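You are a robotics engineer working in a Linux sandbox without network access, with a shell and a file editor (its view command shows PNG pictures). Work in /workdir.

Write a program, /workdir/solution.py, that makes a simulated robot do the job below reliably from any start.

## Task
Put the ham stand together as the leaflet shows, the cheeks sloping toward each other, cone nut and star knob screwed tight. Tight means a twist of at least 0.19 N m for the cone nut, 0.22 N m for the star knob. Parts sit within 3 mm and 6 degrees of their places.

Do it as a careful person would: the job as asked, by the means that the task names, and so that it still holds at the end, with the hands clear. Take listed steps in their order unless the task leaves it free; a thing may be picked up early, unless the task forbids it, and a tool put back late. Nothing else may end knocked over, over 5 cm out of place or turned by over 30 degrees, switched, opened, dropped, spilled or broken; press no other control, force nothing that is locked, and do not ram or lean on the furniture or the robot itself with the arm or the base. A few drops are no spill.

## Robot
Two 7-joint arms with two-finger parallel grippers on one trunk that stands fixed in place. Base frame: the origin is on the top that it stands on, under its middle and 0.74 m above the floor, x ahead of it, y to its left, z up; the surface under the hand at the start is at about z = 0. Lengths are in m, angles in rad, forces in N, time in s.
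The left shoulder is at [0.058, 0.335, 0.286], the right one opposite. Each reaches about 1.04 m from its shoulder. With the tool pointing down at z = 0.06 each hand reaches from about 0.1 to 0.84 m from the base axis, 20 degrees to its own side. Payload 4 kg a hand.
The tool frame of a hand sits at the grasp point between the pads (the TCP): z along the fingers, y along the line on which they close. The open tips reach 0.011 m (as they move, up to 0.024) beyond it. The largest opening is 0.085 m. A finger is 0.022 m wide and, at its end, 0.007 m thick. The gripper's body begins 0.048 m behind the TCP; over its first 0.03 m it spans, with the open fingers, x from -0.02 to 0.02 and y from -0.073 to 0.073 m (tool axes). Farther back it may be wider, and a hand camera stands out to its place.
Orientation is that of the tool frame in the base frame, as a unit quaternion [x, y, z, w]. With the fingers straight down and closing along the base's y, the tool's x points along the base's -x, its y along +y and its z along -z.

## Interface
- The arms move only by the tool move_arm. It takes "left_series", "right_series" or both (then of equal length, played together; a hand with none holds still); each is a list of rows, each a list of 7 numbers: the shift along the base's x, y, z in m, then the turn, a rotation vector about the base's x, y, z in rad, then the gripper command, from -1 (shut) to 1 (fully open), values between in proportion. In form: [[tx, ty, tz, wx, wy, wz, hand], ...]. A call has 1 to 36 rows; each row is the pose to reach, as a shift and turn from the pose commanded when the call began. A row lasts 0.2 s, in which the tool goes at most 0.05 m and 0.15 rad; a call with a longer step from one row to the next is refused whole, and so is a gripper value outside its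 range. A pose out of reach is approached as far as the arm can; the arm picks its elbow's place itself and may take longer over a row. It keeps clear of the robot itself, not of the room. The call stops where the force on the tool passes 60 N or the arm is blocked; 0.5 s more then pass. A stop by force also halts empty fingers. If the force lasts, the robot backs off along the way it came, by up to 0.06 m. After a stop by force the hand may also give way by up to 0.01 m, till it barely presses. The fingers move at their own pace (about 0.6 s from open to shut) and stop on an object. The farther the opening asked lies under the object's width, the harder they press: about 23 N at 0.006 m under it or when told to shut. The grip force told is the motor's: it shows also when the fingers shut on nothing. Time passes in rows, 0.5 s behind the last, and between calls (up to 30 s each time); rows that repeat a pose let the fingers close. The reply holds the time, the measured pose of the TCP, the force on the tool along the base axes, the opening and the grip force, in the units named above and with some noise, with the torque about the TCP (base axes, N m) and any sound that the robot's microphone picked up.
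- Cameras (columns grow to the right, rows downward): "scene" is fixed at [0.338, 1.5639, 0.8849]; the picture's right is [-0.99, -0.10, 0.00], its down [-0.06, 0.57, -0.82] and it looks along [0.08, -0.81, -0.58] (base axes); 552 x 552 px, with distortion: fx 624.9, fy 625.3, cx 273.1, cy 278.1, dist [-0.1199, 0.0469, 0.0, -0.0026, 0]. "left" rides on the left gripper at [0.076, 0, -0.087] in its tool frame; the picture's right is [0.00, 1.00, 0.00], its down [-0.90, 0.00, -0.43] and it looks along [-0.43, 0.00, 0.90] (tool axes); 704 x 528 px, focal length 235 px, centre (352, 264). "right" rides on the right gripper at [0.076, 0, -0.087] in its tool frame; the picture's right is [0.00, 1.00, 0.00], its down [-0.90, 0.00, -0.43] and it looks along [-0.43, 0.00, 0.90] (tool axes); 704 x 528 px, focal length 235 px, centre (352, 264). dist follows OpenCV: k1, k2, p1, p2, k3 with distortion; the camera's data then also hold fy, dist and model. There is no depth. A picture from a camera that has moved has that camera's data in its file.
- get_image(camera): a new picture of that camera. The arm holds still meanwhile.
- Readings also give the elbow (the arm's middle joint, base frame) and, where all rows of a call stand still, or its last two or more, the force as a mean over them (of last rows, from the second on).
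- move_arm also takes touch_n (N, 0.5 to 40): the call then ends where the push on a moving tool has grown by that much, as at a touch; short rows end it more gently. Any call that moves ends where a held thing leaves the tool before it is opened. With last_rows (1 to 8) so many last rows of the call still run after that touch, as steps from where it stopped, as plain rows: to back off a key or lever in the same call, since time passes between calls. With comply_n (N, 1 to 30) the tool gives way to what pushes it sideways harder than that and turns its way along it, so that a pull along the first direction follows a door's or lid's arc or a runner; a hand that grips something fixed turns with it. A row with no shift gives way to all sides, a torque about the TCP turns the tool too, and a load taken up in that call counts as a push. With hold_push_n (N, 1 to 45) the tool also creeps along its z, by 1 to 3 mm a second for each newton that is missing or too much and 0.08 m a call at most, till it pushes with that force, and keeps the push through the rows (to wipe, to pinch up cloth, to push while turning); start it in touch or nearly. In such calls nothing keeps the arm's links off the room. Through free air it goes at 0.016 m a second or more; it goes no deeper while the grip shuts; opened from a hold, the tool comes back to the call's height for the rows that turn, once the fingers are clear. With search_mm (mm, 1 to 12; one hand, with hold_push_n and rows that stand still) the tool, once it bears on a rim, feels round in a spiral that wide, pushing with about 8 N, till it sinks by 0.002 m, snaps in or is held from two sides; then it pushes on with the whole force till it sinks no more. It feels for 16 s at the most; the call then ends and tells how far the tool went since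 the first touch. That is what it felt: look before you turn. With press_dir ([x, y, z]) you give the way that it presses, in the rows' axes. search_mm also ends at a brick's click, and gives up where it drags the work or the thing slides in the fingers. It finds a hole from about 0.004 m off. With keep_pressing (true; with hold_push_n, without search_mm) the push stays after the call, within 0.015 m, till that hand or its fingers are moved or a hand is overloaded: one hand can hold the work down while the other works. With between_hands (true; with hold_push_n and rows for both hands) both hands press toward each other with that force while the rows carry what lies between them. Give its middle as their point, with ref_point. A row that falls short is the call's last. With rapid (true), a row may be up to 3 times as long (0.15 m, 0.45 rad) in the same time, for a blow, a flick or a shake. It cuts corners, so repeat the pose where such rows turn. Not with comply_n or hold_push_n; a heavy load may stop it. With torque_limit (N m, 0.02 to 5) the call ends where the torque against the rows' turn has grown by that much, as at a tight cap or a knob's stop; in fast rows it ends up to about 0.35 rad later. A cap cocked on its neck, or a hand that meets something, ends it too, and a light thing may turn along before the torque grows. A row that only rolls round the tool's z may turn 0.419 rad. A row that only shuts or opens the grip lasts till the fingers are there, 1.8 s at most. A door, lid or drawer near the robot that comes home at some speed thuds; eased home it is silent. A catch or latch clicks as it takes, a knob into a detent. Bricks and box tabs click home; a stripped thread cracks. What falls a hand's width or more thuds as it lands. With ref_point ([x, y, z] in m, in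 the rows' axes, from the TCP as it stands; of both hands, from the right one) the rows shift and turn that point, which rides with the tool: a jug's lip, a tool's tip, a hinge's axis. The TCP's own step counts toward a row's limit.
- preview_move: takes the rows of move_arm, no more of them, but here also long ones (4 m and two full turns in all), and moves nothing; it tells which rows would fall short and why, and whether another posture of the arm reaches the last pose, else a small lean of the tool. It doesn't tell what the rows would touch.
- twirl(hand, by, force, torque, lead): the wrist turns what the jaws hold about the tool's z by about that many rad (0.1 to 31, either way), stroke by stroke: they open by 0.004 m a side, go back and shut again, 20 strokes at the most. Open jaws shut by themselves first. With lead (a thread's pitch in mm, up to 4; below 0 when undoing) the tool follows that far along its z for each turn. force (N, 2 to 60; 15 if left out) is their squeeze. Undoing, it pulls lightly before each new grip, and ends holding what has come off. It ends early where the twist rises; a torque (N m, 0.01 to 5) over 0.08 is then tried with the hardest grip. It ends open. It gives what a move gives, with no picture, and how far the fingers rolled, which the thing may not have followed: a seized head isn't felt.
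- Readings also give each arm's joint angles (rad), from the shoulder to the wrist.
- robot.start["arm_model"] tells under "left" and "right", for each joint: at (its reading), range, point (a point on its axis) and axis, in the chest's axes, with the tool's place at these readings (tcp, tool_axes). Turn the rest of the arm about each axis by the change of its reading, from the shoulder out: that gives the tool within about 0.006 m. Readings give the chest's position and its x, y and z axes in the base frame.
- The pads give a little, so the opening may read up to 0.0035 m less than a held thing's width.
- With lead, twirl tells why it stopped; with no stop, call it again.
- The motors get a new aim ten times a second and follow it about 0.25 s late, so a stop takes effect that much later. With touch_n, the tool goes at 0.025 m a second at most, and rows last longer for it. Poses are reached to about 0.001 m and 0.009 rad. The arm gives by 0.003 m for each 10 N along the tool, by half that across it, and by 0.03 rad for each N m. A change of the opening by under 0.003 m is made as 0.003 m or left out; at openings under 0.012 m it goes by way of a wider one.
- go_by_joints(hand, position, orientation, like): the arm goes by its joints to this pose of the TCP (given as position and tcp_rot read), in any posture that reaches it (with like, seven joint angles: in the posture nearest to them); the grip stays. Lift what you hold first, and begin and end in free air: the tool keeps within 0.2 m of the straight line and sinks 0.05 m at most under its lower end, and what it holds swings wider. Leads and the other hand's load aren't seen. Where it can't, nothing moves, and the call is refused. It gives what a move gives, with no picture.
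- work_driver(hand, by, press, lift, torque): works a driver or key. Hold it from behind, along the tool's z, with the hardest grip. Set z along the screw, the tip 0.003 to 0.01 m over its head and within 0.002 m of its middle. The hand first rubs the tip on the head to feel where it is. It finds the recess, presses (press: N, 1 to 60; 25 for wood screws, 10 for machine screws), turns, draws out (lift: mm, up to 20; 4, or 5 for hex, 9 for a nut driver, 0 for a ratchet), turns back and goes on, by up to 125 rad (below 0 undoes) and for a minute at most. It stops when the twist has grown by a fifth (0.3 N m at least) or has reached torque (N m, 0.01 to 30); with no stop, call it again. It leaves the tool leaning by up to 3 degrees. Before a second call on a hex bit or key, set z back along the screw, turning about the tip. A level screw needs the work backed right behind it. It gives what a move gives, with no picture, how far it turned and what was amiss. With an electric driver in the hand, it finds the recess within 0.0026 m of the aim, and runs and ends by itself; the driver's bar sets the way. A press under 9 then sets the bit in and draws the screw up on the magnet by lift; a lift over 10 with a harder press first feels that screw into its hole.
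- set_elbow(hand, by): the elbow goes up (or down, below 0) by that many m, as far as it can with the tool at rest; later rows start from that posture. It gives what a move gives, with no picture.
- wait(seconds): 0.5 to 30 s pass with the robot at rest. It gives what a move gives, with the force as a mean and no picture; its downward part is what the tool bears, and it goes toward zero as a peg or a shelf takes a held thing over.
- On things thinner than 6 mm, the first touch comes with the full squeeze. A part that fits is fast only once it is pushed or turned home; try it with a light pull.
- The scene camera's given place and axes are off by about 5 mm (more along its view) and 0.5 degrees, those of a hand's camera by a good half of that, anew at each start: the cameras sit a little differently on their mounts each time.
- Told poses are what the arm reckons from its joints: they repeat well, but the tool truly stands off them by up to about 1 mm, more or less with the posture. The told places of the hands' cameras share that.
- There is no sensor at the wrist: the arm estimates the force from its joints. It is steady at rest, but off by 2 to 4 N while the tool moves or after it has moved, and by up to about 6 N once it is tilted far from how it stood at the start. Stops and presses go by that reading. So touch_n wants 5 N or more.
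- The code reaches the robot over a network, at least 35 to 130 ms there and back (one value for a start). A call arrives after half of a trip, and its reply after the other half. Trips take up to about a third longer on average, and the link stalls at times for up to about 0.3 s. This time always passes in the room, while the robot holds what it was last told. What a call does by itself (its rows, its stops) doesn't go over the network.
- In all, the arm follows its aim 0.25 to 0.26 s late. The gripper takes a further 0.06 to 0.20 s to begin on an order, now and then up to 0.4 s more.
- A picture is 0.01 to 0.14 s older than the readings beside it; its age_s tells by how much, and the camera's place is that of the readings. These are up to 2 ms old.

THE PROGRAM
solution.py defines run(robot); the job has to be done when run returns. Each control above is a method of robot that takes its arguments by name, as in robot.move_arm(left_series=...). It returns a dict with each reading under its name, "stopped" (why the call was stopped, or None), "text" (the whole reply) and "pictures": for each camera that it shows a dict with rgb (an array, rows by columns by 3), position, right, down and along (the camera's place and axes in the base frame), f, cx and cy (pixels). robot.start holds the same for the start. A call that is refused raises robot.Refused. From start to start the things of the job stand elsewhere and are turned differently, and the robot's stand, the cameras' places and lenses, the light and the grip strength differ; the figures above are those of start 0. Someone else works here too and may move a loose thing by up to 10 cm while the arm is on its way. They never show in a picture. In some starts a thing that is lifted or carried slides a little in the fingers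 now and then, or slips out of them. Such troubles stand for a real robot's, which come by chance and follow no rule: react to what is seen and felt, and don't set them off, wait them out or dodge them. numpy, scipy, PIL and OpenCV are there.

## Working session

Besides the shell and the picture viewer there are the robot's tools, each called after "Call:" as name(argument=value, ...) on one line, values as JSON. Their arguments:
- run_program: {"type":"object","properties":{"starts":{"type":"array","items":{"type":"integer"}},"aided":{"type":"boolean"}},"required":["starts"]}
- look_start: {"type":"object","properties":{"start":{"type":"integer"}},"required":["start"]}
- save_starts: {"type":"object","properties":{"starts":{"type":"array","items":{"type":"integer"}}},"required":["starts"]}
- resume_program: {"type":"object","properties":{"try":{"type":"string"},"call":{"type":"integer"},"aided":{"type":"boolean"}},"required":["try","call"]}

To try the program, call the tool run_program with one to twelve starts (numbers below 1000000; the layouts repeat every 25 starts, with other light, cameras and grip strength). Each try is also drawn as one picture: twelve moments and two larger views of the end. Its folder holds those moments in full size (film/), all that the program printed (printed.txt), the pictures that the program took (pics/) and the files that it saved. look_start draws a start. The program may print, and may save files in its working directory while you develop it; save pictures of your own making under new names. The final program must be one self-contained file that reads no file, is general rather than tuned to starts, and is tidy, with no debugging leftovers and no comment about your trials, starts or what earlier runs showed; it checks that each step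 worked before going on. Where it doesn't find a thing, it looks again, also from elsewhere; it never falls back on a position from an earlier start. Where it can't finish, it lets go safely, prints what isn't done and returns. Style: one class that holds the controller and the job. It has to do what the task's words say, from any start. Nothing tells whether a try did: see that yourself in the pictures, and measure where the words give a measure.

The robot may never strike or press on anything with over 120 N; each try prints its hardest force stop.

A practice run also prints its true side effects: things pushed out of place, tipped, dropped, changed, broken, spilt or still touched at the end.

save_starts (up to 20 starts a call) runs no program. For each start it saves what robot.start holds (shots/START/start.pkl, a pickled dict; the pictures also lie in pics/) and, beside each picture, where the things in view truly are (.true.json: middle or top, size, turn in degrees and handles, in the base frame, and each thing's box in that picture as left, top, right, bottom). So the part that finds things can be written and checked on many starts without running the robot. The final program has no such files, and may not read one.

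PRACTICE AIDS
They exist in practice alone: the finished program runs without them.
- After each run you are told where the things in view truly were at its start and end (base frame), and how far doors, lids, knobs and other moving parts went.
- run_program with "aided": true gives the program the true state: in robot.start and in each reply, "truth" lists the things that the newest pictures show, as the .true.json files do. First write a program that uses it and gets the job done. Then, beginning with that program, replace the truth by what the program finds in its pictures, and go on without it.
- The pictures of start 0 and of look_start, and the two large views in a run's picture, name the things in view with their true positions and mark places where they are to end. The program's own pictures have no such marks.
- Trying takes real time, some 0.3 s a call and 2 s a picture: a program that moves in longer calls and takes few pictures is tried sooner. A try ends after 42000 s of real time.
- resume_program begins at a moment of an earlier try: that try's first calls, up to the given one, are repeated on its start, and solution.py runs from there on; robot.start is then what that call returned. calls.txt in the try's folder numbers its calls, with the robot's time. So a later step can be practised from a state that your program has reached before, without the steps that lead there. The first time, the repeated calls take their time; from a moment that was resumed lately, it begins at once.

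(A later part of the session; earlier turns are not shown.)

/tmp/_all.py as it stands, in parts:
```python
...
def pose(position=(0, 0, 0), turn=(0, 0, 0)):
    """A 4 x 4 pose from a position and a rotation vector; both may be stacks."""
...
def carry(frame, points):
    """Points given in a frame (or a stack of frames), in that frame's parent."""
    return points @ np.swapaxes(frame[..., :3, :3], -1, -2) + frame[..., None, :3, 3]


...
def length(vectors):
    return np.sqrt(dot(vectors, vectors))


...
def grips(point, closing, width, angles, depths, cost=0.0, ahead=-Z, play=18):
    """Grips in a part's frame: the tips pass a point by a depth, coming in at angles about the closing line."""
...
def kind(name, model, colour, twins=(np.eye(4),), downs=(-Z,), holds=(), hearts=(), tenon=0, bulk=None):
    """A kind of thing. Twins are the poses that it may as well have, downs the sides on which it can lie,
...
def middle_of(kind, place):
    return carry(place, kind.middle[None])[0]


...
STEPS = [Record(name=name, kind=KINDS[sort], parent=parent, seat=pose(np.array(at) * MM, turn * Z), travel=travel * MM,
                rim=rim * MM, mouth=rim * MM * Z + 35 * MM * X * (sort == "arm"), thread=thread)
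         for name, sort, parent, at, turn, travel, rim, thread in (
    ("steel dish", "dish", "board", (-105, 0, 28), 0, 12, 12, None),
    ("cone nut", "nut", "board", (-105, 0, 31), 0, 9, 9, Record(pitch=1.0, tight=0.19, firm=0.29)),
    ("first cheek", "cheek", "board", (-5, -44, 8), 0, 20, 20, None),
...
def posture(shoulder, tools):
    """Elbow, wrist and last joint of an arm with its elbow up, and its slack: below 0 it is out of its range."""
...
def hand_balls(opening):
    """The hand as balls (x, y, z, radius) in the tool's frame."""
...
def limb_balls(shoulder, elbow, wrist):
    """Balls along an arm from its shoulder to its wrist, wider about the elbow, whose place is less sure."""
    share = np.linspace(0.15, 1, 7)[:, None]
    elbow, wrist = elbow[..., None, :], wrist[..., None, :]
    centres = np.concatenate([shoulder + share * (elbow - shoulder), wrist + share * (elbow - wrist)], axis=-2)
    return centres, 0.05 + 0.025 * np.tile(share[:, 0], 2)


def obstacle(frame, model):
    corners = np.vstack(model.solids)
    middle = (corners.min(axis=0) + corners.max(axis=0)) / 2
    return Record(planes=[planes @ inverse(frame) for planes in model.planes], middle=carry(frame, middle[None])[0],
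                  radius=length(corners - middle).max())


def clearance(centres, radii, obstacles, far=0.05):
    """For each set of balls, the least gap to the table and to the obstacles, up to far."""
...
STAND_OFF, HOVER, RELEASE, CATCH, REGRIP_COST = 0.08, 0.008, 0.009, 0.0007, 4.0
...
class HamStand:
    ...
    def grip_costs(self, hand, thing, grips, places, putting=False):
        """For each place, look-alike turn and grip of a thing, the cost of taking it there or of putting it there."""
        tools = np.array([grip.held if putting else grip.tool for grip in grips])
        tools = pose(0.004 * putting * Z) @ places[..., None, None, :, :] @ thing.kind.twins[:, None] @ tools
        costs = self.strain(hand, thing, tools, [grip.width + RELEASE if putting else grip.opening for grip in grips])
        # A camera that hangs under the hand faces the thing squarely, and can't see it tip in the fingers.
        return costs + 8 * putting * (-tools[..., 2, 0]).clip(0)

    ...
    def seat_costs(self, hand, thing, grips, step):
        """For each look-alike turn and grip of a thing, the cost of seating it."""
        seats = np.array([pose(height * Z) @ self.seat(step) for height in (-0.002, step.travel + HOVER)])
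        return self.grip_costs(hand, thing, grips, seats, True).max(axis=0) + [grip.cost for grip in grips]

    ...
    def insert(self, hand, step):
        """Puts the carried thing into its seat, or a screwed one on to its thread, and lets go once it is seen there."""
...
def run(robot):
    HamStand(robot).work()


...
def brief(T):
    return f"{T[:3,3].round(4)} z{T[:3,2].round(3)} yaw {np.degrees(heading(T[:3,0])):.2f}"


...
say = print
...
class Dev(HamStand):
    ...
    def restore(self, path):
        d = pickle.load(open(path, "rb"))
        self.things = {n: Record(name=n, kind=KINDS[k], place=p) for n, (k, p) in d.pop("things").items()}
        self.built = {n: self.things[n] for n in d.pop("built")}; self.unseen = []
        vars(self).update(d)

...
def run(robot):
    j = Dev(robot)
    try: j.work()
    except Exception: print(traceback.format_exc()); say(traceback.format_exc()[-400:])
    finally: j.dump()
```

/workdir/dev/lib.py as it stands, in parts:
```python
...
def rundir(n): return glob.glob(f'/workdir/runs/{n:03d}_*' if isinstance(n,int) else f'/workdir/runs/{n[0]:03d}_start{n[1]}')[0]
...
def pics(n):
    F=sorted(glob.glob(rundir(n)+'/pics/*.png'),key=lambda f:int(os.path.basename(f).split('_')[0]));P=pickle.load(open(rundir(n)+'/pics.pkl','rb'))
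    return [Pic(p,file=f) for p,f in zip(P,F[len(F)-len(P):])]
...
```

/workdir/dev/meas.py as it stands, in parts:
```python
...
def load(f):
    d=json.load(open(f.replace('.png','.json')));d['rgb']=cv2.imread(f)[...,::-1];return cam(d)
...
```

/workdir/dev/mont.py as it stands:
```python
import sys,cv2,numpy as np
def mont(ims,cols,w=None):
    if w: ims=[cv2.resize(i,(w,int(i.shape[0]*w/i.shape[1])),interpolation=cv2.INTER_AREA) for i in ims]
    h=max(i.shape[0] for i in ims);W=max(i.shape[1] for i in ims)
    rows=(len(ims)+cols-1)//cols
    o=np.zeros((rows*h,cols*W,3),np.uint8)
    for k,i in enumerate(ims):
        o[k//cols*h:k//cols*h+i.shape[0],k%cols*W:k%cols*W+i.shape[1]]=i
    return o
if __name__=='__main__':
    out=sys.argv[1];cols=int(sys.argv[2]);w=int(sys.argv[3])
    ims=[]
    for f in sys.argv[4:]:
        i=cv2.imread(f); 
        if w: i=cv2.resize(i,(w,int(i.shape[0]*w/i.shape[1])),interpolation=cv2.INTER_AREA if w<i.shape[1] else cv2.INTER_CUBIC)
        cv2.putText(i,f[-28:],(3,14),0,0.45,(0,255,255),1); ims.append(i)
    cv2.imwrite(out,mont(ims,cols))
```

Call:
run_program(starts=[107,111,115,122,124,125,146,129], aided=true)

```text
start 107: the program ran to its end; ended at 1723 s after 779 calls; force stops 0; side effects: none; picture: runs/024_start107/film.png
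truly, at the start (base frame, m): ham stand board middle [0.551, -0.23, 0.02], turned -134.0 degrees; stand post middle [0.197, -0.019, 0.1], turned -40.0 degrees; stand arm middle [0.417, 0.021, 0.009], turned -117.0 degrees; hoof rest middle [0.216, -0.109, 0.049], turned 137.0 degrees; side cheek middle [0.858, -0.447, 0.039], turned -84.0 degrees; side cheek middle [0.68, -0.375, 0.039], turned 134.0 degrees; steel dish middle [0.775, -0.33, 0.008], turned -67.0 degrees; cone nut middle [0.968, -0.461, 0.014], turned -52.0 degrees; star knob middle [0.535, -0.052, 0.014], turned -112.0 degrees; leaflet middle [0.408, -0.535, 0.133], turned 137.0 degrees; cheek holder middle [0.756, -0.545, 0.013], turned 135.0 degrees; parts block middle [0.256, -0.146, 0.013], turned 137.0 degrees
truly, at the end (base frame, m): ham stand board middle [0.55, -0.23, 0.02], turned -133.0 degrees; stand post middle [0.459, -0.326, 0.107], turned -133.0 degrees; stand arm middle [0.484, -0.299, 0.186], turned -134.0 degrees; hoof rest middle [0.509, -0.273, 0.217], turned 47.0 degrees; side cheek middle [0.522, -0.196, 0.047], turned 46.0 degrees; side cheek middle [0.586, -0.256, 0.047], turned -133.0 degrees; steel dish middle [0.623, -0.153, 0.036], turned -72.0 degrees; cone nut middle [0.622, -0.154, 0.051], turned -20.0 degrees; star knob middle [0.461, -0.324, 0.21], turned -155.0 degrees
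built 8 calls 779 troubles nut:184 post:447 hoof:715

start 111: the program ran to its end; ended at 1164 s after 546 calls; force stops 0; side effects: none; picture: runs/024_start111/film.png
truly, at the start (base frame, m): ham stand board middle [0.745, -0.282, 0.02], turned 135.0 degrees; stand post middle [0.3, -0.219, 0.1], turned 104.0 degrees; stand arm middle [0.546, -0.064, 0.009], turned 178.0 degrees; hoof rest middle [0.306, -0.026, 0.049], turned 116.0 degrees; side cheek middle [0.585, -0.527, 0.039], turned -125.0 degrees; side cheek middle [0.881, -0.52, 0.039], turned 146.0 degrees; steel dish middle [0.811, -0.61, 0.008], turned -136.0 degrees; cone nut middle [0.635, -0.432, 0.014], turned 121.0 degrees; star knob middle [0.22, 0.044, 0.014], turned 35.0 degrees; leaflet middle [0.348, -0.522, 0.133], turned 135.0 degrees; parts block middle [0.33, -0.075, 0.013], turned 116.0 degrees; cheek holder middle [0.721, -0.509, 0.013], turned 135.0 degrees
truly, at the end (base frame, m): ham stand board middle [0.745, -0.283, 0.02], turned 134.0 degrees; stand post middle [0.3, -0.219, 0.1], turned 104.0 degrees; stand arm middle [0.546, -0.064, 0.009], turned 178.0 degrees; hoof rest middle [0.306, -0.026, 0.049], turned 116.0 degrees; side cheek middle [0.78, -0.256, 0.047], turned -46.0 degrees; side cheek middle [0.916, -0.438, 0.012], turned 155.0 degrees; steel dish middle [0.818, -0.358, 0.036], turned -118.0 degrees; cone nut middle [0.818, -0.358, 0.051], turned 172.0 degrees; star knob middle [0.22, 0.044, 0.014], turned 35.0 degrees; leaflet middle [0.348, -0.522, 0.133], turned 135.0 degrees
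built 3 calls 546 troubles nut:130 cheek:281 cheek:308 cheek:322 cheek:336 cheek:350 cheek:365 cheek:380 cheek:394 cheek:408 cheek:422 cheek:436 cheek:450 cheek:464 cheek:479 cheek:493 cheek:507 cheek:521 cheek:535

start 115: the program ran to its end; ended at 1703 s after 726 calls; force stops 0; side effects: none; picture: runs/024_start115/film.png
truly, at the start (base frame, m): ham stand board middle [0.553, -0.29, 0.02], turned 137.0 degrees; stand post middle [0.355, -0.299, 0.1], turned 112.0 degrees; stand arm middle [0.253, 0.121, 0.009], turned 132.0 degrees; hoof rest middle [0.186, -0.102, 0.049], turned 127.0 degrees; side cheek middle [0.799, -0.678, 0.039], turned 35.0 degrees; side cheek middle [0.813, -0.516, 0.039], turned -87.0 degrees; steel dish middle [0.511, -0.476, 0.008], turned -127.0 degrees; cone nut middle [0.656, -0.613, 0.014], turned 30.0 degrees; star knob middle [0.558, -0.087, 0.014], turned 149.0 degrees; leaflet middle [0.288, -0.51, 0.133], turned 132.0 degrees
truly, at the end (base frame, m): ham stand board middle [0.552, -0.289, 0.02], turned 137.0 degrees; stand post middle [0.456, -0.199, 0.107], turned 137.0 degrees; stand arm middle [0.482, -0.225, 0.186], turned 135.0 degrees; hoof rest middle [0.508, -0.25, 0.217], turned -44.0 degrees; side cheek middle [0.526, -0.325, 0.047], turned 137.0 degrees; side cheek middle [0.586, -0.261, 0.047], turned -43.0 degrees; steel dish middle [0.629, -0.362, 0.036], turned -117.0 degrees; cone nut middle [0.629, -0.361, 0.051], turned 144.0 degrees; star knob middle [0.458, -0.201, 0.21], turned 126.0 degrees; leaflet middle [0.288, -0.51, 0.133], turned 132.0 degrees
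built 8 calls 726 troubles nut:150

start 122: the program ran to its end; ended at 1372 s after 562 calls; force stops 0; side effects: none; picture: runs/024_start122/film.png
truly, at the start (base frame, m): ham stand board middle [0.521, -0.336, 0.02], turned 46.0 degrees; stand post middle [0.233, -0.069, 0.1], turned -43.0 degrees; stand arm middle [0.345, -0.133, 0.009], turned -45.0 degrees; hoof rest middle [0.238, -0.174, 0.049], turned 139.0 degrees; side cheek middle [0.598, -0.596, 0.039], turned 10.0 degrees; side cheek middle [0.81, -0.636, 0.039], turned 122.0 degrees; steel dish middle [0.769, -0.505, 0.008], turned 55.0 degrees; cone nut middle [0.923, -0.586, 0.014], turned -11.0 degrees; star knob middle [0.298, 0.039, 0.014], turned -60.0 degrees; parts block middle [0.279, -0.21, 0.013], turned 139.0 degrees; leaflet middle [0.236, -0.541, 0.133], turned 136.0 degrees; cheek holder middle [0.721, -0.651, 0.013], turned 135.0 degrees
truly, at the end (base frame, m): ham stand board middle [0.521, -0.336, 0.02], turned 45.0 degrees; stand post middle [0.615, -0.24, 0.106], turned -43.0 degrees; stand arm middle [0.589, -0.266, 0.187], turned 45.0 degrees; hoof rest middle [0.564, -0.29, 0.219], turned 45.0 degrees; side cheek middle [0.486, -0.309, 0.047], turned 45.0 degrees; side cheek middle [0.548, -0.37, 0.047], turned -135.0 degrees; steel dish middle [0.447, -0.41, 0.036], turned 17.0 degrees; cone nut middle [0.447, -0.411, 0.051], turned 78.0 degrees; star knob middle [0.614, -0.241, 0.21], turned -121.0 degrees; leaflet middle [0.236, -0.541, 0.133], turned 136.0 degrees
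built 8 calls 562 troubles

start 124: the program ran to its end; ended at 1904 s after 732 calls; force stops 0; side effects: none; picture: runs/024_start124/film.png
truly, at the start (base frame, m): ham stand board middle [0.317, 0.442, 0.02], turned -133.0 degrees; stand post middle [-0.035, 0.28, 0.1], turned 168.0 degrees; stand arm middle [0.17, 0.5, 0.009], turned -137.0 degrees; hoof rest middle [0.082, 0.189, 0.049], turned -136.0 degrees; side cheek middle [0.338, 0.677, 0.039], turned -104.0 degrees; side cheek middle [0.366, 0.273, 0.039], turned -127.0 degrees; steel dish middle [0.515, 0.692, 0.008], turned -142.0 degrees; cone nut middle [0.455, 0.373, 0.014], turned -131.0 degrees; star knob middle [0.135, 0.076, 0.014], turned 30.0 degrees; leaflet middle [0.484, 0.123, 0.133], turned -133.0 degrees; cheek holder middle [0.58, 0.58, 0.013], turned -135.0 degrees; parts block middle [0.122, 0.227, 0.013], turned -136.0 degrees
truly, at the end (base frame, m): ham stand board middle [0.317, 0.442, 0.02], turned -133.0 degrees; stand post middle [0.226, 0.344, 0.106], turned -132.0 degrees; stand arm middle [0.25, 0.372, 0.187], turned -131.0 degrees; hoof rest middle [0.274, 0.398, 0.218], turned -131.0 degrees; side cheek middle [0.353, 0.416, 0.047], turned -133.0 degrees; side cheek middle [0.288, 0.476, 0.047], turned 48.0 degrees; steel dish middle [0.388, 0.519, 0.036], turned -176.0 degrees; cone nut middle [0.388, 0.519, 0.051], turned 130.0 degrees; star knob middle [0.228, 0.346, 0.21], turned 120.0 degrees
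built 8 calls 732 troubles

start 125: the program ran to its end; ended at 1740 s after 717 calls; force stops 0; side effects: none; picture: runs/024_start125/film.png
truly, at the start (base frame, m): ham stand board middle [0.445, 0.381, 0.02], turned -134.0 degrees; stand post middle [0.259, 0.25, 0.1], turned -168.0 degrees; stand arm middle [0.288, 0.487, 0.009], turned 53.0 degrees; hoof rest middle [0.218, 0.082, 0.049], turned -142.0 degrees; side cheek middle [0.774, 0.659, 0.039], turned 82.0 degrees; side cheek middle [0.662, 0.736, 0.039], turned 99.0 degrees; steel dish middle [0.497, 0.684, 0.008], turned 43.0 degrees; cone nut middle [0.744, 0.413, 0.014], turned -173.0 degrees; star knob middle [0.102, 0.049, 0.014], turned 161.0 degrees; leaflet middle [0.579, 0.158, 0.133], turned -130.0 degrees; parts block middle [0.261, 0.116, 0.013], turned -142.0 degrees; cheek holder middle [0.651, 0.58, 0.013], turned -135.0 degrees
truly, at the end (base frame, m): ham stand board middle [0.445, 0.381, 0.02], turned -134.0 degrees; stand post middle [0.351, 0.284, 0.106], turned -133.0 degrees; stand arm middle [0.375, 0.31, 0.187], turned -133.0 degrees; hoof rest middle [0.399, 0.336, 0.219], turned 47.0 degrees; side cheek middle [0.417, 0.415, 0.047], turned 45.0 degrees; side cheek middle [0.48, 0.353, 0.047], turned -134.0 degrees; steel dish middle [0.519, 0.455, 0.036], turned 8.0 degrees; cone nut middle [0.518, 0.456, 0.051], turned 85.0 degrees; star knob middle [0.351, 0.285, 0.21], turned -145.0 degrees
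built 8 calls 717 troubles arm:450

start 146: the program ran to its end; ended at 1064 s after 476 calls; force stops 0; side effects: none; picture: runs/024_start146/film.png
truly, at the start (base frame, m): ham stand board middle [0.51, -0.264, 0.02], turned -151.0 degrees; stand post middle [0.287, -0.248, 0.1], turned 151.0 degrees; stand arm middle [0.218, 0.08, 0.009], turned 60.0 degrees; hoof rest middle [0.27, -0.057, 0.049], turned 118.0 degrees; side cheek middle [0.555, -0.469, 0.039], turned -169.0 degrees; side cheek middle [0.775, -0.711, 0.039], turned -103.0 degrees; steel dish middle [0.75, -0.442, 0.008], turned -60.0 degrees; cone nut middle [0.613, -0.588, 0.014], turned 165.0 degrees; star knob middle [0.405, -0.041, 0.014], turned -37.0 degrees; leaflet middle [0.328, -0.537, 0.133], turned 131.0 degrees; parts block middle [0.296, -0.105, 0.013], turned 118.0 degrees
truly, at the end (base frame, m): ham stand board middle [0.509, -0.265, 0.02], turned -151.0 degrees; stand post middle [0.287, -0.248, 0.1], turned 151.0 degrees; stand arm middle [0.218, 0.08, 0.009], turned 60.0 degrees; hoof rest middle [0.27, -0.057, 0.049], turned 118.0 degrees; side cheek middle [0.492, -0.224, 0.047], turned 29.0 degrees; side cheek middle [0.775, -0.711, 0.039], turned -103.0 degrees; steel dish middle [0.602, -0.214, 0.036], turned -60.0 degrees; cone nut middle [0.601, -0.214, 0.051], turned 143.0 degrees; star knob middle [0.405, -0.041, 0.014], turned -37.0 degrees; leaflet middle [0.328, -0.537, 0.133], turned 131.0 degrees
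built 3 calls 476 troubles cheek:306 cheek:315 cheek:324 cheek:333 cheek:348 cheek:357 cheek:366 cheek:375 cheek:384 cheek:393 cheek:402 cheek:411 cheek:420 cheek:429 cheek:438 cheek:447 cheek:456 cheek:465

start 129: the program ran to its end; ended at 1349 s after 534 calls; force stops 0; side effects: none; picture: runs/024_start129/film.png
truly, at the start (base frame, m): ham stand board middle [0.543, -0.251, 0.02], turned 143.0 degrees; stand post middle [0.319, 0.148, 0.1], turned 98.0 degrees; stand arm middle [0.263, -0.002, 0.009], turned 106.0 degrees; hoof rest middle [0.136, -0.088, 0.049], turned 147.0 degrees; side cheek middle [0.504, -0.477, 0.039], turned 56.0 degrees; side cheek middle [0.749, -0.48, 0.039], turned -171.0 degrees; steel dish middle [0.845, -0.377, 0.008], turned -105.0 degrees; cone nut middle [0.684, -0.436, 0.014], turned 178.0 degrees; star knob middle [0.114, 0.017, 0.014], turned -59.0 degrees; leaflet middle [0.31, -0.539, 0.133], turned 139.0 degrees; cheek holder middle [0.686, -0.545, 0.013], turned 135.0 degrees; parts block middle [0.182, -0.118, 0.013], turned 147.0 degrees
truly, at the end (base frame, m): ham stand board middle [0.543, -0.251, 0.02], turned 143.0 degrees; stand post middle [0.435, -0.17, 0.106], turned 55.0 degrees; stand arm middle [0.463, -0.191, 0.187], turned 144.0 degrees; hoof rest middle [0.492, -0.211, 0.219], turned 144.0 degrees; side cheek middle [0.573, -0.219, 0.047], turned -37.0 degrees; side cheek middle [0.52, -0.289, 0.047], turned 143.0 degrees; steel dish middle [0.626, -0.315, 0.036], turned -128.0 degrees; cone nut middle [0.626, -0.314, 0.051], turned 61.0 degrees; star knob middle [0.435, -0.171, 0.21], turned -131.0 degrees; leaflet middle [0.31, -0.539, 0.133], turned 139.0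 degrees
built 8 calls 534 troubles
```

```bash
cd /workdir; for s in 111 146; do echo "#### $s"; awk '/===== second cheek/{p=1} p' runs/024_start$s/log.txt | head -60 | cut -c1-260; done
```

```text
#### 111
===== second cheek call 264 t 660.5
   locate second cheek 264
    regain second cheek merit 0.87 moved [0.2 0.1 -0.5] 0.5deg err [0.3 0.9 -0.7] tilt 0/0 dyaw -0 #66 0.6s
    track second cheek 0.77/1 moved [-0.3 -0.3 0.5] [-0.4  0.3  0. ] err [0.1 0.9 -0.3] tilt 0/0 dyaw -0 #67
   inspect second cheek False False [165.1 -202.5 -6.8] 11.8deg
   plan second cheek right cost 2.19 direct True grip [-11.7 0.0 48.3] z[ 0.5   0.   -0.87] w0.032 lean 30 0.0s
    track second cheek 0.75/1 moved [-0.2 0.0 0.0] [-0.   0.  -0.3] err [-0.1 0.9 -0.2] tilt 0/0 dyaw -0 #68
  [281] move_arm {} [871.1 -512.4 93.1] F [0.9, 0.3, -1.0] T [-0.03, -0.01, 0.08] w 0.0139 22.2 stopped in row 9 (right hand): the held thing left the tool; the commanded pose is now the measured one
second cheek: the second cheek slipped out of the fingers; trying again
!! TROUBLE 281 RuntimeError: the second cheek slipped out of the fingers
   review 283
   locate second cheek 287
    regain second cheek merit 0.03 moved [5.2 0.8 0.8] 3.7deg err [-30.0 -80.1 27.6] tilt 0/118 dyaw -13 <<<BAD #69 0.7s
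    seek second cheek v2 r0.12 merit 0.95 err [0.6 0.9 -1.4] tilt 117/118 dyaw -0 #70 0.6s
    regain second cheek merit 0.01 moved [1.3 1.8 0.4] 1.3deg err [-33.9 -79.1 27.3] tilt 0/118 dyaw -11 <<<BAD #71 0.9s
    seek second cheek v4 r0.19 merit 0.96 err [0.6 0.8 -1.4] tilt 117/118 dyaw -0 #72 1.1s
    track second cheek 0.83/1 moved [-0.4 0.0 1.4] [-0.3  0.5 -0.2] err [0.2 0.7 -0.3] tilt 118/118 dyaw -0 #73
   inspect second cheek False False [200.2 -120.7 -33.8] 118.7deg
   locate second cheek 301
    regain second cheek merit 0.91 moved [0.2 0.1 -0.1] 0.6deg err [0.4 0.8 -0.3] tilt 117/118 dyaw -0 #74 0.6s
    track second cheek 0.85/1 moved [-0.0 0.0 0.3] [-0.1  0.5 -0.1] err [0.3 0.8 -0.2] tilt 118/118 dyaw -0 #75
   inspect second cheek False False [200.3 -120.6 -33.8] 118.7deg
   plan second cheek left cost inf direct False grip [0.1 -14.6 39.4] z[-0.    0.89  0.46] w0.066 lean 0 1.0s
   plan second cheek left cost inf direct False grip [0.1 -14.6 39.4] z[-0.    0.89  0.46] w0.066 lean 0 1.2s
   plan second cheek left cost inf direct False grip [0.1 -14.6 39.4] z[-0.    0.89  0.46] w0.066 lean 0 1.1s
   plan second cheek left cost inf direct False grip [0.1 -14.6 39.4] z[-0.    0.89  0.46] w0.066 lean 0 1.0s
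second cheek: no hand can get at the second cheek; trying again
!! TROUBLE 308 RuntimeError: no hand can get at the second cheek
   review 310
   locate second cheek 315
    regain second cheek merit 0.90 moved [0.2 0.1 -0.5] 0.6deg err [0.6 0.9 -0.7] tilt 117/118 dyaw 0 #76 0.7s
    track second cheek 0.84/1 moved [-0.2 0.1 0.7] [-0.2  0.5 -0.2] err [0.3 0.9 -0.2] tilt 118/118 dyaw -0 #77
   inspect second cheek False False [200.3 -120.5 -33.8] 118.7deg
   plan second cheek left cost inf direct False grip [0.1 -14.6 39.4] z[-0.    0.89  0.46] w0.066 lean 0 1.1s
   plan second cheek left cost inf direct False grip [0.1 -14.6 39.4] z[-0.    0.89  0.46] w0.066 lean 0 1.0s
   plan second cheek left cost inf direct False grip [0.1 -14.6 39.4] z[-0.    0.89  0.46] w0.066 lean 0 1.5s
   plan second cheek left cost inf direct False grip [0.1 -14.6 39.4] z[-0.    0.89  0.46] w0.066 lean 0 1.2s
second cheek: no hand can get at the second cheek; trying again
!! TROUBLE 322 RuntimeError: no hand can get at the second cheek
   review 324
   locate second cheek 329
    regain second cheek merit 0.90 moved [0.1 -0.1 -0.7] 0.6deg err [0.4 0.8 -0.9] tilt 117/118 dyaw 0 #78 1.0s
    track second cheek 0.84/1 moved [-0.3 0.1 0.9] [-0.2  0.6 -0.2] err [0.1 0.8 -0.2] tilt 118/118 dyaw -0 #79
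   inspect second cheek False False [200.1 -120.6 -33.8] 118.7deg
   plan second cheek left cost inf direct False grip [0.1 -14.6 39.4] z[-0.    0.89  0.46] w0.066 lean 0 1.2s
   plan second cheek left cost inf direct False grip [0.1 -14.6 39.4] z[-0.    0.89  0.46] w0.066 lean 0 1.1s
   plan second cheek left cost inf direct False grip [0.1 -14.6 39.4] z[-0.    0.89  0.46] w0.066 lean 0 1.2s
   plan second cheek left cost inf direct False grip [0.1 -14.6 39.4] z[-0.    0.89  0.46] w0.066 lean 0 1.7s
second cheek: no hand can get at the second cheek; trying again
!! TROUBLE 336 RuntimeError: no hand can get at the second cheek
   review 338
   locate second cheek 343
    regain second cheek merit 0.90 moved [0.4 0.1 -0.7] 0.6deg err [0.4 0.9 -0.9] tilt 117/118 dyaw 0 #80 0.9s
    track second cheek 0.84/1 moved [-0.2 0.1 0.9] [-0.2  0.6 -0.2] err [0.1 0.9 -0.2] tilt 118/118 dyaw -0 #81
   inspect second cheek False False [200.1 -120.5 -33.8] 118.7deg
   plan second cheek left cost inf direct False grip [0.1 -14.6 39.4] z[-0.    0.89  0.46] w0.066 lean 0 2.4s
   plan second cheek left cost inf direct False grip [0.1 -14.6 39.4] z[-0.    0.89  0.46] w0.066 lean 0 2.2s
   plan second cheek left cost inf direct False grip [0.1 -14.6 39.4] z[-0.    0.89  0.46] w0.066 lean 0 1.3s
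   plan second cheek left cost inf direct False grip [0.1 -14.6 39.4] z[-0.    0.89  0.46] w0.066 lean 0 1.1s
second cheek: no hand can get at the second cheek; trying again
#### 146
===== second cheek call 288 t 739.5
   locate second cheek 288
    regain second cheek merit 0.00 moved [0.0 0.0 0.0] 0.0deg err [-2.1 -0.8 -0.2] tilt 0/0 dyaw -1 #66 0.5s
    seek second cheek v2 r0.12 merit 0.10 err [-78.2 120.3 -13.0] tilt 90/0 dyaw 36 <<<BAD #67 0.4s
    regain second cheek merit 0.00 moved [0.0 0.0 0.0] 0.0deg err [-2.1 -0.8 -0.2] tilt 0/0 dyaw -1 #68 0.2s
    seek second cheek v2 r0.12 tumbled merit 0.30 err [-121.2 119.6 -2.3] tilt 74/0 dyaw 4 <<<BAD #69 0.4s
    regain second cheek merit 0.79 moved [-0.3 1.0 0.3] 1.0deg err [-2.4 0.2 0.0] tilt 0/0 dyaw 0 #70 0.9s
    regain second cheek merit 0.86 moved [-0.3 0.9 0.4] 0.8deg err [-2.4 0.1 0.1] tilt 0/0 dyaw -0 #71 1.1s
    track second cheek 0.89/1 moved [0.1 -0.3 -0.4] [-0.1  0.  -0.2] err [-2.3 -0.2 -0.2] tilt 0/0 dyaw -0 #72
   inspect second cheek False False [239.1 -409.9 -8.1] 47.6deg
   plan second cheek left cost inf direct False grip [0.9 -3.8 57.0] z[-0. -0. -1.] w0.058 lean 0 1.1s
   plan second cheek left cost inf direct False grip [0.9 -3.8 57.0] z[-0. -0. -1.] w0.058 lean 0 1.0s
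   plan second cheek left cost inf direct False grip [0.9 -3.8 57.0] z[-0. -0. -1.] w0.058 lean 0 1.0s
   plan second cheek left cost inf direct False grip [0.9 -3.8 57.0] z[-0. -0. -1.] w0.058 lean 0 1.0s
second cheek: no hand can get at the second cheek; trying again
!! TROUBLE 306 RuntimeError: no hand can get at the second cheek
   review 308
   locate second cheek 312
    regain second cheek merit 0.69 moved [0.2 0.1 0.2] 0.2deg err [-2.0 -0.0 -0.1] tilt 0/0 dyaw -0 #73 1.2s
    seek second cheek v2 r0.12 merit 0.69 err [-2.0 0.0 -0.0] tilt 0/0 dyaw 0 #74 0.6s
    regain second cheek merit 0.69 moved [0.2 0.2 0.2] 0.3deg err [-2.1 0.0 -0.0] tilt 0/0 dyaw -0 #75 0.3s
    seek second cheek v2 r0.12 tumbled merit 0.62 err [-11.4 17.6 12.0] tilt 1/0 dyaw 3 <<<BAD #76 0.6s
    track second cheek 0.82/1 moved [0.2 -0.3 -0.2] [-0. -0.  0.] err [-1.9 -0.3 -0.2] tilt 0/0 dyaw -0 #77
   inspect second cheek False False [239.5 -410.0 -8.1] 47.9deg
   plan second cheek left cost inf direct False grip [0.9 -3.8 57.0] z[-0. -0. -1.] w0.058 lean 0 1.1s
   plan second cheek left cost inf direct False grip [0.9 -3.8 57.0] z[-0. -0. -1.] w0.058 lean 0 1.4s
   plan second cheek left cost inf direct False grip [0.9 -3.8 57.0] z[-0. -0. -1.] w0.058 lean 0 1.1s
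   plan second cheek left cost inf direct False grip [0.9 -3.8 57.0] z[-0. -0. -1.] w0.058 lean 0 1.1s
second cheek: no hand can get at the second cheek; trying again
!! TROUBLE 315 RuntimeError: no hand can get at the second cheek
   review 317
   locate second cheek 321
    regain second cheek merit 0.65 moved [-0.2 0.2 0.1] 0.1deg err [-2.1 -0.1 -0.2] tilt 0/0 dyaw -0 #78 0.7s
    seek second cheek v2 r0.12 merit 0.65 err [-2.3 0.3 0.1] tilt 0/0 dyaw 0 #79 0.9s
    regain second cheek merit 0.65 moved [-0.2 0.3 0.1] 0.1deg err [-2.1 -0.0 -0.1] tilt 0/0 dyaw -0 #80 0.3s
    seek second cheek v2 r0.12 tumbled merit 0.56 err [-14.8 22.0 16.9] tilt 6/0 dyaw 0 <<<BAD #81 1.1s
    track second cheek 0.80/1 moved [0.1 -0.1 -0.1] [-0.  0. -0.] err [-2.0 -0.2 -0.2] tilt 0/0 dyaw -0 #82
   inspect second cheek False False [239.4 -410.0 -8.1] 47.9deg
   plan second cheek left cost inf direct False grip [0.9 -3.8 57.0] z[-0.  0. -1.] w0.058 lean 0 2.1s
   plan second cheek left cost inf direct False grip [0.9 -3.8 57.0] z[-0.  0. -1.] w0.058 lean 0 1.3s
   plan second cheek left cost inf direct False grip [0.9 -3.8 57.0] z[-0.  0. -1.] w0.058 lean 0 1.1s
   plan second cheek left cost inf direct False grip [0.9 -3.8 57.0] z[-0.  0. -1.] w0.058 lean 0 1.2s
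second cheek: no hand can get at the second cheek; trying again
!! TROUBLE 324 RuntimeError: no hand can get at the second cheek
   review 326
   locate second cheek 330
    regain second cheek merit 0.66 moved [-0.2 0.2 0.3] 0.1deg err [-2.2 0.0 0.0] tilt 0/0 dyaw 0 #83 0.6s
    seek second cheek v2 r0.12 merit 0.67 err [-2.2 0.2 0.1] tilt 0/0 dyaw 0 #84 0.5s
    regain second cheek merit 0.67 moved [-0.3 0.4 0.4] 0.1deg err [-2.3 0.2 0.2] tilt 0/0 dyaw 0 #85 0.3s
    seek second cheek v2 r0.12 tumbled merit 0.63 err [93.9 34.0 5.5] tilt 23/0 dyaw -45 <<<BAD #86 0.6s
    track second cheek 0.79/1 moved [0.2 -0.4 -0.3] [-0. -0.  0.] err [-1.9 -0.4 -0.2] tilt 0/0 dyaw 0 #87
   inspect second cheek False False [239.5 -410.1 -8.1] 48.0deg
   plan second cheek left cost inf direct False grip [0.9 -3.8 57.0] z[-0. -0. -1.] w0.058 lean 0 1.6s
   plan second cheek left cost inf direct False grip [0.9 -3.8 57.0] z[-0. -0. -1.] w0.058 lean 0 1.4s
   plan second cheek left cost inf direct False grip [0.9 -3.8 57.0] z[-0. -0. -1.] w0.058 lean 0 2.1s
   plan second cheek left cost inf direct False grip [0.9 -3.8 57.0] z[-0. -0. -1.] w0.058 lean 0 1.3s
second cheek: no hand can get at the second cheek; trying again
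!! TROUBLE 333 RuntimeError: no hand can get at the second cheek
   review 335
   locate second cheek 339
```

```bash
cd /workdir && grep -H "TROUBLE" runs/024_start1{07,15,25,11}/log.txt | head -8 | cut -c1-200; grep -c BAD runs/024*/log.txt; grep -H -E "FAILED|go_by|SOUND" runs/024_start1{07,15,22,24,25,29}/log.txt | cut -c1-250
```

```text
runs/024_start107/log.txt:!! TROUBLE 184 RuntimeError: the cone nut slipped out of the fingers
runs/024_start107/log.txt:!! TROUBLE 447 RuntimeError: the post slipped out of the fingers
runs/024_start107/log.txt:!! TROUBLE 715 RuntimeError: the hoof rest doesn't go in
runs/024_start115/log.txt:!! TROUBLE 150 RuntimeError: the way to the cone nut is blocked
runs/024_start125/log.txt:!! TROUBLE 450 RuntimeError: the arm slipped out of the fingers
runs/024_start111/log.txt:!! TROUBLE 130 RuntimeError: the cone nut slipped out of the fingers
runs/024_start111/log.txt:!! TROUBLE 281 RuntimeError: the second cheek slipped out of the fingers
runs/024_start111/log.txt:!! TROUBLE 308 RuntimeError: no hand can get at the second cheek
runs/024_start107/log.txt:26
runs/024_start111/log.txt:5
runs/024_start115/log.txt:18
runs/024_start122/log.txt:5
runs/024_start124/log.txt:5
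runs/024_start125/log.txt:1
runs/024_start129/log.txt:1
runs/024_start146/log.txt:17
```

```bash
cd /workdir/dev && ls ../runs/024_start146 ../runs/024_start111 | tr '\n' ' '; cat > st.py <<'E'
from lib import *
import lib
def job(run,call):
    """The job as it stood at a saved advance, with the arms as in the next picture."""
    d=rundir(run);P=[p for p in pics(run) if p['call']>=call][0]
    class R: start=dict(pickle.load(open('/workdir/shots/%d/start.pkl'%(run[1]%25),'rb')),**P['state'])
    j=Dev(R);j.restore(f'{d}/s{call}.pkl');j.state=R.start
    for n,q in P['things'].items(): j.things[n].place=q
    return j
E
cat > /tmp/a.py <<'E'
import sys;sys.path.insert(0,'/workdir/dev')
from st import *
for run,call in(((24,146),311),((24,111),313)):
    c=min((int(os.path.basename(f)[1:-4]) for f in glob.glob(rundir(run)+'/s*.pkl')),key=lambda c:abs(c-call))
    j=job(run,c)
    for n,t in j.things.items(): say(n,brief(t.place))
    step=STEPS[3];t=j.things[step.name];hand='right'
    say(length((middle_of(t.kind,t.place)-j.shoulders[hand])[:2]))
    say(j.grip_costs(hand,t,t.kind.grips,t.place).min(0).round(1))
    tools=t.place@np.array([g.tool for g in t.kind.grips])
    say(posture(j.shoulders[hand],tools).slack.round(1))
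    say(j.seat_costs(hand,t,t.kind.grips,step).min(0).round(1))
E
python3 /tmp/a.py; grep -E "seek (holder|block|leaflet)" ../runs/024_start146/log.txt | cut -c1-150
```

```text
../runs/024_start111: calls.txt film film.png fits.pkl log.txt pics pics.pkl printed.txt s108.pkl s137.pkl s179.pkl s204.pkl s217.pkl s251.pkl s264.pkl s301.pkl s315.pkl s32.pkl s329.pkl s343.pkl s357.pkl s372.pkl s386.pkl s400.pkl s414.pkl s428.pkl s442.pkl s457.pkl s471.pkl s485.pkl s499.pkl s513.pkl s527.pkl s94.pkl solution.py  ../runs/024_start146: calls.txt film film.png fits.pkl log.txt pics pics.pkl printed.txt s114.pkl s133.pkl s162.pkl s199.pkl s225.pkl s238.pkl s274.pkl s288.pkl s312.pkl s321.pkl s330.pkl s339.pkl s354.pkl s363.pkl s372.pkl s381.pkl s390.pkl s399.pkl s408.pkl s417.pkl s426.pkl s435.pkl s444.pkl s453.pkl s462.pkl s52.pkl solution.py board [ 0.5078 -0.2653 -0.0005] z[0.003 0.004 1.   ] yaw -150.95
leaflet [ 0.3084 -0.5185  0.    ] z[-0. -0.  1.] yaw 131.18
block [ 0.2942 -0.1062 -0.    ] z[ 0. -0.  1.] yaw 118.03
holder [ 0.7184 -0.5799 -0.    ] z[-0. -0.  1.] yaw 135.03
arm [0.2168 0.0783 0.    ] z[0. 0. 1.] yaw 60.44
first cheek [ 0.4909 -0.2243  0.0074] z[0. 0. 1.] yaw -150.95
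steel dish [ 0.5997 -0.2142  0.027 ] z[0.001 0.004 1.   ] yaw -150.95
cone nut [ 0.5997 -0.2142  0.03  ] z[ 0.002 -0.001  1.   ] yaw -150.95
second cheek [ 0.7727 -0.7112 -0.0005] z[ 0. -0.  1.] yaw 76.68
post [ 0.2855 -0.2473 -0.    ] z[-0.  0.  1.] yaw -27.85
star knob [ 0.4038 -0.0422 -0.    ] z[-0. -0.  1.] yaw 22.12
hoof rest [ 0.2683 -0.0579  0.0096] z[-0.     0.002  1.   ] yaw -61.79
0.8081221928382045
[inf inf inf inf inf inf inf inf inf inf inf inf inf inf inf inf inf inf inf inf inf inf inf inf inf inf inf inf inf inf inf inf inf inf inf inf inf inf inf inf inf inf inf inf inf inf inf inf inf
 inf inf inf inf inf inf inf inf inf inf inf inf inf inf inf inf inf inf inf inf inf inf inf inf inf inf inf inf inf inf inf inf inf inf inf inf inf inf inf inf inf inf inf inf inf inf inf inf inf
 inf inf inf inf inf inf]
[ -2.1  -2.1  -2.2  -2.2  -4.1  -4.1  -4.1  -4.1  -0.2  -0.2  -0.1  -0.1  -5.9  -5.9  -6.   -6.    0.7   1.4   0.7   1.4  -7.5  -7.5  -7.6  -7.6   0.    0.    0.    0.   -8.8  -8.8  -8.9  -8.9  -1.1
  -1.1  -1.2  -1.2 -10.4 -10.4 -10.6 -10.6  -1.8  -1.8  -1.8  -1.8 -10.5 -10.5 -10.7 -10.7  -2.   -2.   -2.   -2.  -10.  -10.  -10.2 -10.2  -2.2  -2.2  -2.2  -2.2  -2.   -2.   -2.   -2.   -1.6  -1.6
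  -1.6  -1.6  -2.6  -2.6  -2.7  -2.7  -1.3  -1.3  -1.3  -1.3  -3.4  -3.4  -3.4  -3.4  -1.3  -1.3  -1.3  -1.3  -4.2  -4.2  -4.2  -4.2  -1.5  -1.5  -1.5  -1.5  -4.9  -4.9  -5.   -5.   -2.5  -2.5  -2.6
  -2.6  -6.3  -6.3  -6.3  -6.3]
[0.  0.  1.  1.  0.2 2.3 1.2 3.3 2.3 0.2 3.3 1.2 1.  5.  2.  6.  inf 0.5 inf 1.5 inf inf inf inf inf inf 8.4 inf inf inf inf inf inf inf inf inf inf inf inf inf inf inf inf inf inf inf inf inf inf
 inf inf inf inf inf inf inf inf inf inf inf 1.5 1.  1.8 1.3 3.  3.7 2.9 3.6 4.8 2.7 4.6 2.5 3.9 6.2 3.8 6.2 inf inf 8.1 4.1 inf inf inf inf inf inf inf inf inf inf inf inf inf inf inf inf inf inf
 inf inf inf inf inf inf]
board [ 0.7441 -0.2824 -0.0018] z[0.001 0.002 1.   ] yaw 134.20
leaflet [ 0.3677 -0.543  -0.    ] z[-0.001 -0.     1.   ] yaw 134.91
block [ 0.3308 -0.0749 -0.    ] z[ 0. -0.  1.] yaw -64.07
holder [ 0.7207 -0.5085 -0.    ] z[-0.  0.  1.] yaw -45.02
first cheek [ 0.7791 -0.2553  0.0062] z[0. 0. 1.] yaw 134.20
second cheek [ 0.9015 -0.4687  0.0299] z[ 0.377  0.802 -0.463] yaw -25.17
steel dish [ 0.8173 -0.3575  0.0263] z[-0.002 -0.004  1.   ] yaw 134.20
cone nut [ 0.8173 -0.3576  0.0293] z[0.001 0.001 1.   ] yaw 134.20
star knob [ 0.2212  0.0445 -0.    ] z[ 0. -0.  1.] yaw -87.41
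arm [ 0.5464 -0.0635 -0.    ] z[ 0. -0.  1.] yaw 177.47
post [ 0.2998 -0.218  -0.    ] z[-0. -0.  1.] yaw 14.50
hoof rest [ 0.3068 -0.0259  0.01  ] z[-0.001  0.002  1.   ] yaw -64.15
0.8629049527524957
[inf inf inf inf inf inf inf inf inf inf inf inf inf inf inf inf inf inf inf inf inf inf inf inf inf inf inf inf inf inf inf inf inf inf inf inf inf inf inf inf inf inf inf inf inf inf inf inf inf
 inf inf inf inf inf inf inf inf inf inf inf inf inf inf inf inf inf inf inf inf inf inf inf inf inf inf inf inf inf inf inf inf inf inf inf inf inf inf inf inf inf inf inf inf inf inf inf inf inf
 inf inf inf inf inf inf]
[ -8.6  -8.6  -8.7  -8.7  -8.3  -8.3  -8.4  -8.4  -8.7  -8.7  -8.9  -8.9  -7.8  -7.8  -7.9  -7.9  -8.7  -8.7  -8.8  -8.8  -7.2  -7.2  -7.3  -7.3  -8.4  -8.4  -8.5  -8.5  -6.4  -6.4  -6.5  -6.5  -8.
  -8.   -8.1  -8.1  -4.8  -4.8  -4.8  -4.8  -6.7  -6.7  -6.8  -6.8  -3.3  -3.3  -3.3  -3.3  -5.1  -5.1  -5.1  -5.1  -2.8  -2.8  -2.8  -2.8  -4.2  -4.2  -4.3  -4.3  -8.6  -8.6  -8.6  -8.6 -10.1 -10.1
 -10.1 -10.1  -6.8  -6.8  -6.8  -6.8 -11.2 -11.2 -11.3 -11.3  -4.8  -4.8  -4.8  -4.8 -12.  -12.  -12.1 -12.1  -2.7  -2.7  -2.7  -2.7 -12.4 -12.4 -12.5 -12.5  -0.6  -0.6  -0.6  -0.6 -11.9 -11.9 -12.
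 -12.   -1.5  -1.5  -1.5  -1.5]
[0.  0.  1.  1.  0.2 2.3 1.2 3.3 inf inf inf inf 0.5 4.5 1.5 5.5 inf inf inf inf 0.8 6.4 1.8 7.4 inf inf inf inf 1.3 8.5 2.3 9.1 inf inf inf inf inf inf inf inf inf inf inf inf inf inf inf inf inf
 inf inf inf inf inf inf inf inf inf inf inf 1.  1.  1.3 1.3 inf inf inf inf 3.7 1.6 3.6 1.6 inf inf inf inf 6.2 2.2 6.2 2.2 inf inf inf inf inf inf 8.4 2.8 inf inf inf inf inf inf inf 3.5 inf inf
 inf inf inf inf inf inf]
    seek leaflet v6 r0.60 merit 0.49 err [-3.6 32.0 1.5] tilt 1/0 dyaw 0 #1 1.9s
    seek block v6 r0.80 merit 0.64 err [-1.8 -0.9 -1.2] tilt 0/0 dyaw 0 #3 1.6s
    seek holder v6 r0.80 merit 1.02 err [-1.9 -0.3 -1.3] tilt 0/0 dyaw 0 #5 1.4s
```

View /workdir/runs/024_start146/film.png

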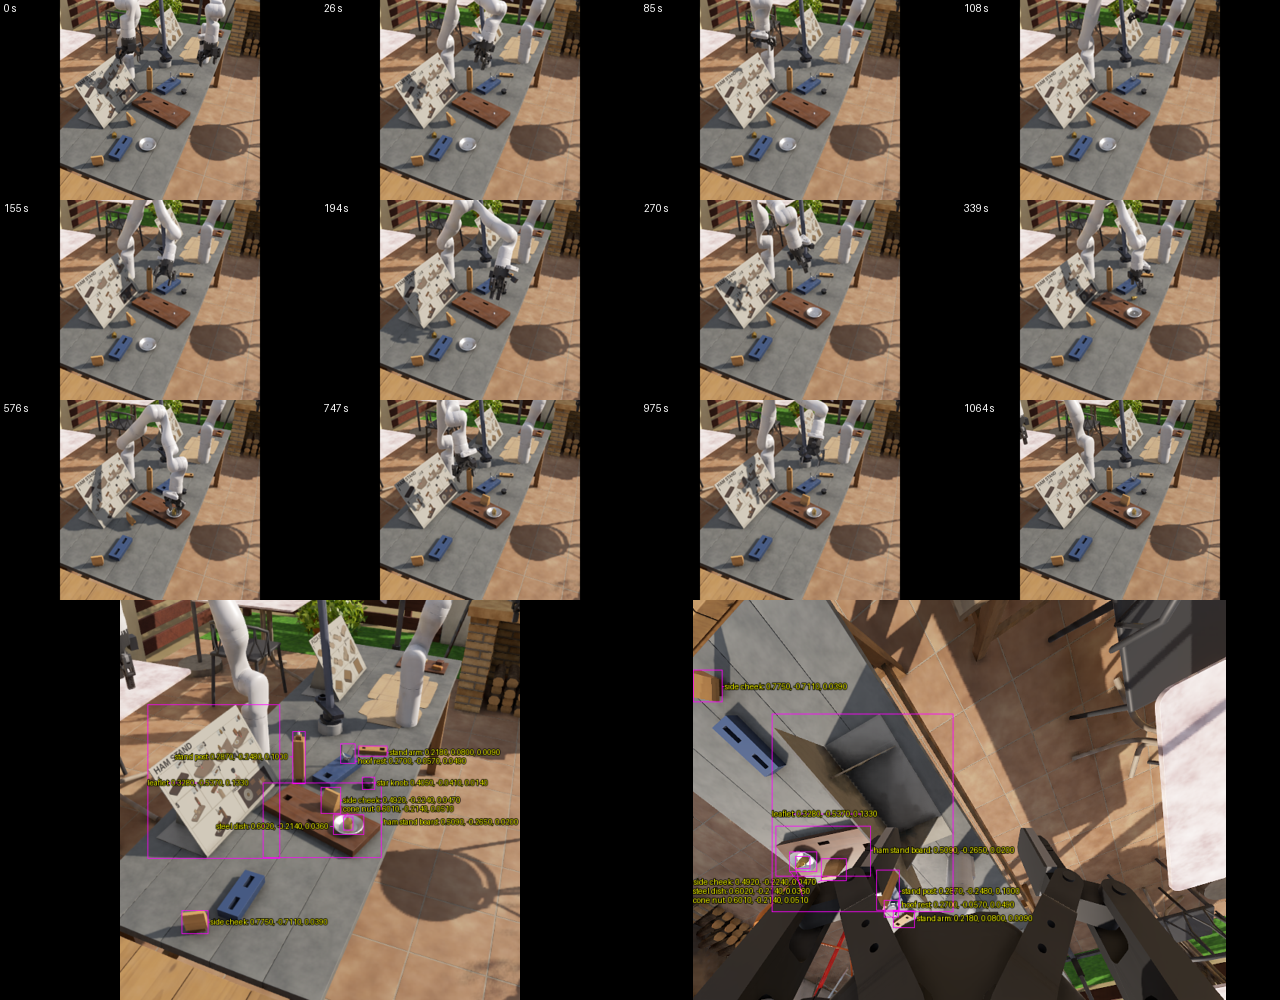

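```bash
cd /workdir/dev && cat > /tmp/a.py <<'E'
import sys;sys.path.insert(0,'/workdir/dev')
from st import *
j=job((24,146),312)
step=STEPS[3];t=j.things[step.name];hand='right';sh=j.shoulders[hand]
for i in range(16,20):
    g=t.kind.grips[i];T=t.place@g.tool;both=np.array([T,T@pose(-STAND_OFF*Z)]);arm=posture(sh,both);b=hand_balls(g.opening)
    say(i,brief(T),arm.slack,arm.elbow,arm.wrist)
    for n,o in j.things.items():
        if o is t: continue
        ob=[obstacle(o.place,o.kind.bulk)]
        a=clearance(carry(both,b[:,:3]),b[:,3],ob);c=clearance(*limb_balls(sh,arm.elbow,arm.wrist),ob)
        if min(a.min(),c.min())<.02: say('   ',n,a,c)
E
python3 /tmp/a.py; for s in 107 111 115 122 124 125 129 146; do grep -E "(seek|track) leaflet" ../runs/024_start$s/log.txt | cut -c1-150; done; cat fits.py; rm -f ../v/a.png; python3 fits.py 24 146 1 2
```

```text
16 [ 0.7739 -0.7114  0.0494] z[ 0.487 -0.115 -0.866] yaw 166.68 [0.6639 0.7291] [[ 0.3856 -0.5299  0.4624]
 [ 0.3488 -0.5154  0.5296]] [[ 0.6233 -0.6758  0.3174]
 [ 0.5844 -0.6666  0.3867]]
    leaflet [0.03 0.05] [-0.0075  0.0026]
17 [ 0.7739 -0.7114  0.0494] z[ 0.487 -0.115 -0.866] yaw -13.32 [1.4318 1.4807] [[ 0.3856 -0.5299  0.4624]
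 [ 0.3488 -0.5154  0.5296]] [[ 0.6233 -0.6758  0.3174]
 [ 0.5844 -0.6666  0.3867]]
    leaflet [0.03 0.05] [-0.0075  0.0026]
18 [ 0.77   -0.7105  0.0563] z[ 0.487 -0.115 -0.866] yaw 166.68 [0.6733 0.7326] [[ 0.3822 -0.5287  0.4699]
 [ 0.3448 -0.5137  0.5355]] [[ 0.6194 -0.6749  0.3244]
 [ 0.5805 -0.6657  0.3937]]
    leaflet [0.0369 0.05  ] [-0.0063  0.0035]
19 [ 0.77   -0.7105  0.0563] z[ 0.487 -0.115 -0.866] yaw -13.32 [1.4265 1.4967] [[ 0.3822 -0.5287  0.4699]
 [ 0.3448 -0.5137  0.5355]] [[ 0.6194 -0.6749  0.3244]
 [ 0.5805 -0.6657  0.3937]]
    leaflet [0.0369 0.05  ] [-0.0063  0.0035]
    seek leaflet v6 r0.60 merit 0.73 err [13.9 15.5 -3.8] tilt 0/0 dyaw 0 #1 7.2s
    track leaflet 0.60/13 moved [-0.2 -0.7 3.3] [-0.   0.1 -0.1] err [13.9 14.8 -0.5] tilt 0/0 dyaw 0 #2
    seek leaflet v6 r0.60 merit 0.56 err [34.9 -5.9 2.0] tilt 0/0 dyaw -0 #1 6.4s
    track leaflet 0.59/13 moved [-1.7 -0.9 -2.3] [-0.1  0.4 -0. ] err [34.1 -6.6 -0.5] tilt 0/0 dyaw -0 #2
    seek leaflet v6 r0.60 merit 0.76 err [13.1 14.6 2.8] tilt 1/0 dyaw 0 #1 7.3s
    track leaflet 0.70/1 moved [-2.0 -1.0 -3.1] [-0.5  0.5 -0. ] err [12.2 14.7 -0.5] tilt 0/0 dyaw 0 #2
    seek leaflet v6 r0.60 merit 0.67 err [14.7 15.4 -0.3] tilt 0/0 dyaw 0 #1 6.2s
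    track leaflet 0.70/1 moved [-0.7 -0.3 0.0] [-0.2  0.3  0.2] err [14.7 15.6 -0.5] tilt 0/0 dyaw 0 #2
    seek leaflet v6 r0.60 merit 0.72 err [-16.2 15.4 3.7] tilt 0/0 dyaw 0 #1 7.9s
    track leaflet 0.71/1 moved [0.7 -1.2 -4.3] [0.3 0.1 0.1] err [-15.4 13.5 -0.5] tilt 0/0 dyaw 0 #2
    seek leaflet v6 r0.60 merit 0.70 err [-15.0 12.1 6.5] tilt 0/0 dyaw 0 #1 5.7s
    track leaflet 0.76/1 moved [-0.3 0.1 0.8] [-0.   0.1 -0. ] err [-15.1 12.3 7.4] tilt 0/0 dyaw 0 #2
    seek leaflet v6 r0.60 merit 0.84 err [12.2 15.6 0.7] tilt 1/0 dyaw -0 #1 4.7s
    track leaflet 0.75/1 moved [-2.5 -1.6 -1.0] [-0.1  0.8  0.1] err [11.5 14.4 -0.5] tilt 0/0 dyaw 0 #2
    seek leaflet v6 r0.60 merit 0.49 err [-3.6 32.0 1.5] tilt 1/0 dyaw 0 #1 1.9s
    track leaflet 0.52/13 moved [-2.2 1.1 -1.9] [ 0.5  0.7 -0.2] err [-4.3 32.0 -0.5] tilt 0/0 dyaw 0 #2
import sys,glob,pickle,cv2
from mont import mont
# fits.py RUN START idx...
d=f'/workdir/runs/{int(sys.argv[1]):03d}_start{sys.argv[2]}';S=pickle.load(open(d+'/fits.pkl','rb'))
idx=[]
for a in sys.argv[3:]:
    idx+=list(range(int(a.split('-')[0]),int(a.split('-')[-1])+1))
cv2.imwrite('/workdir/v/a.png',mont([cv2.imdecode(S[i],1) for i in idx],min(5,len(idx))))
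```

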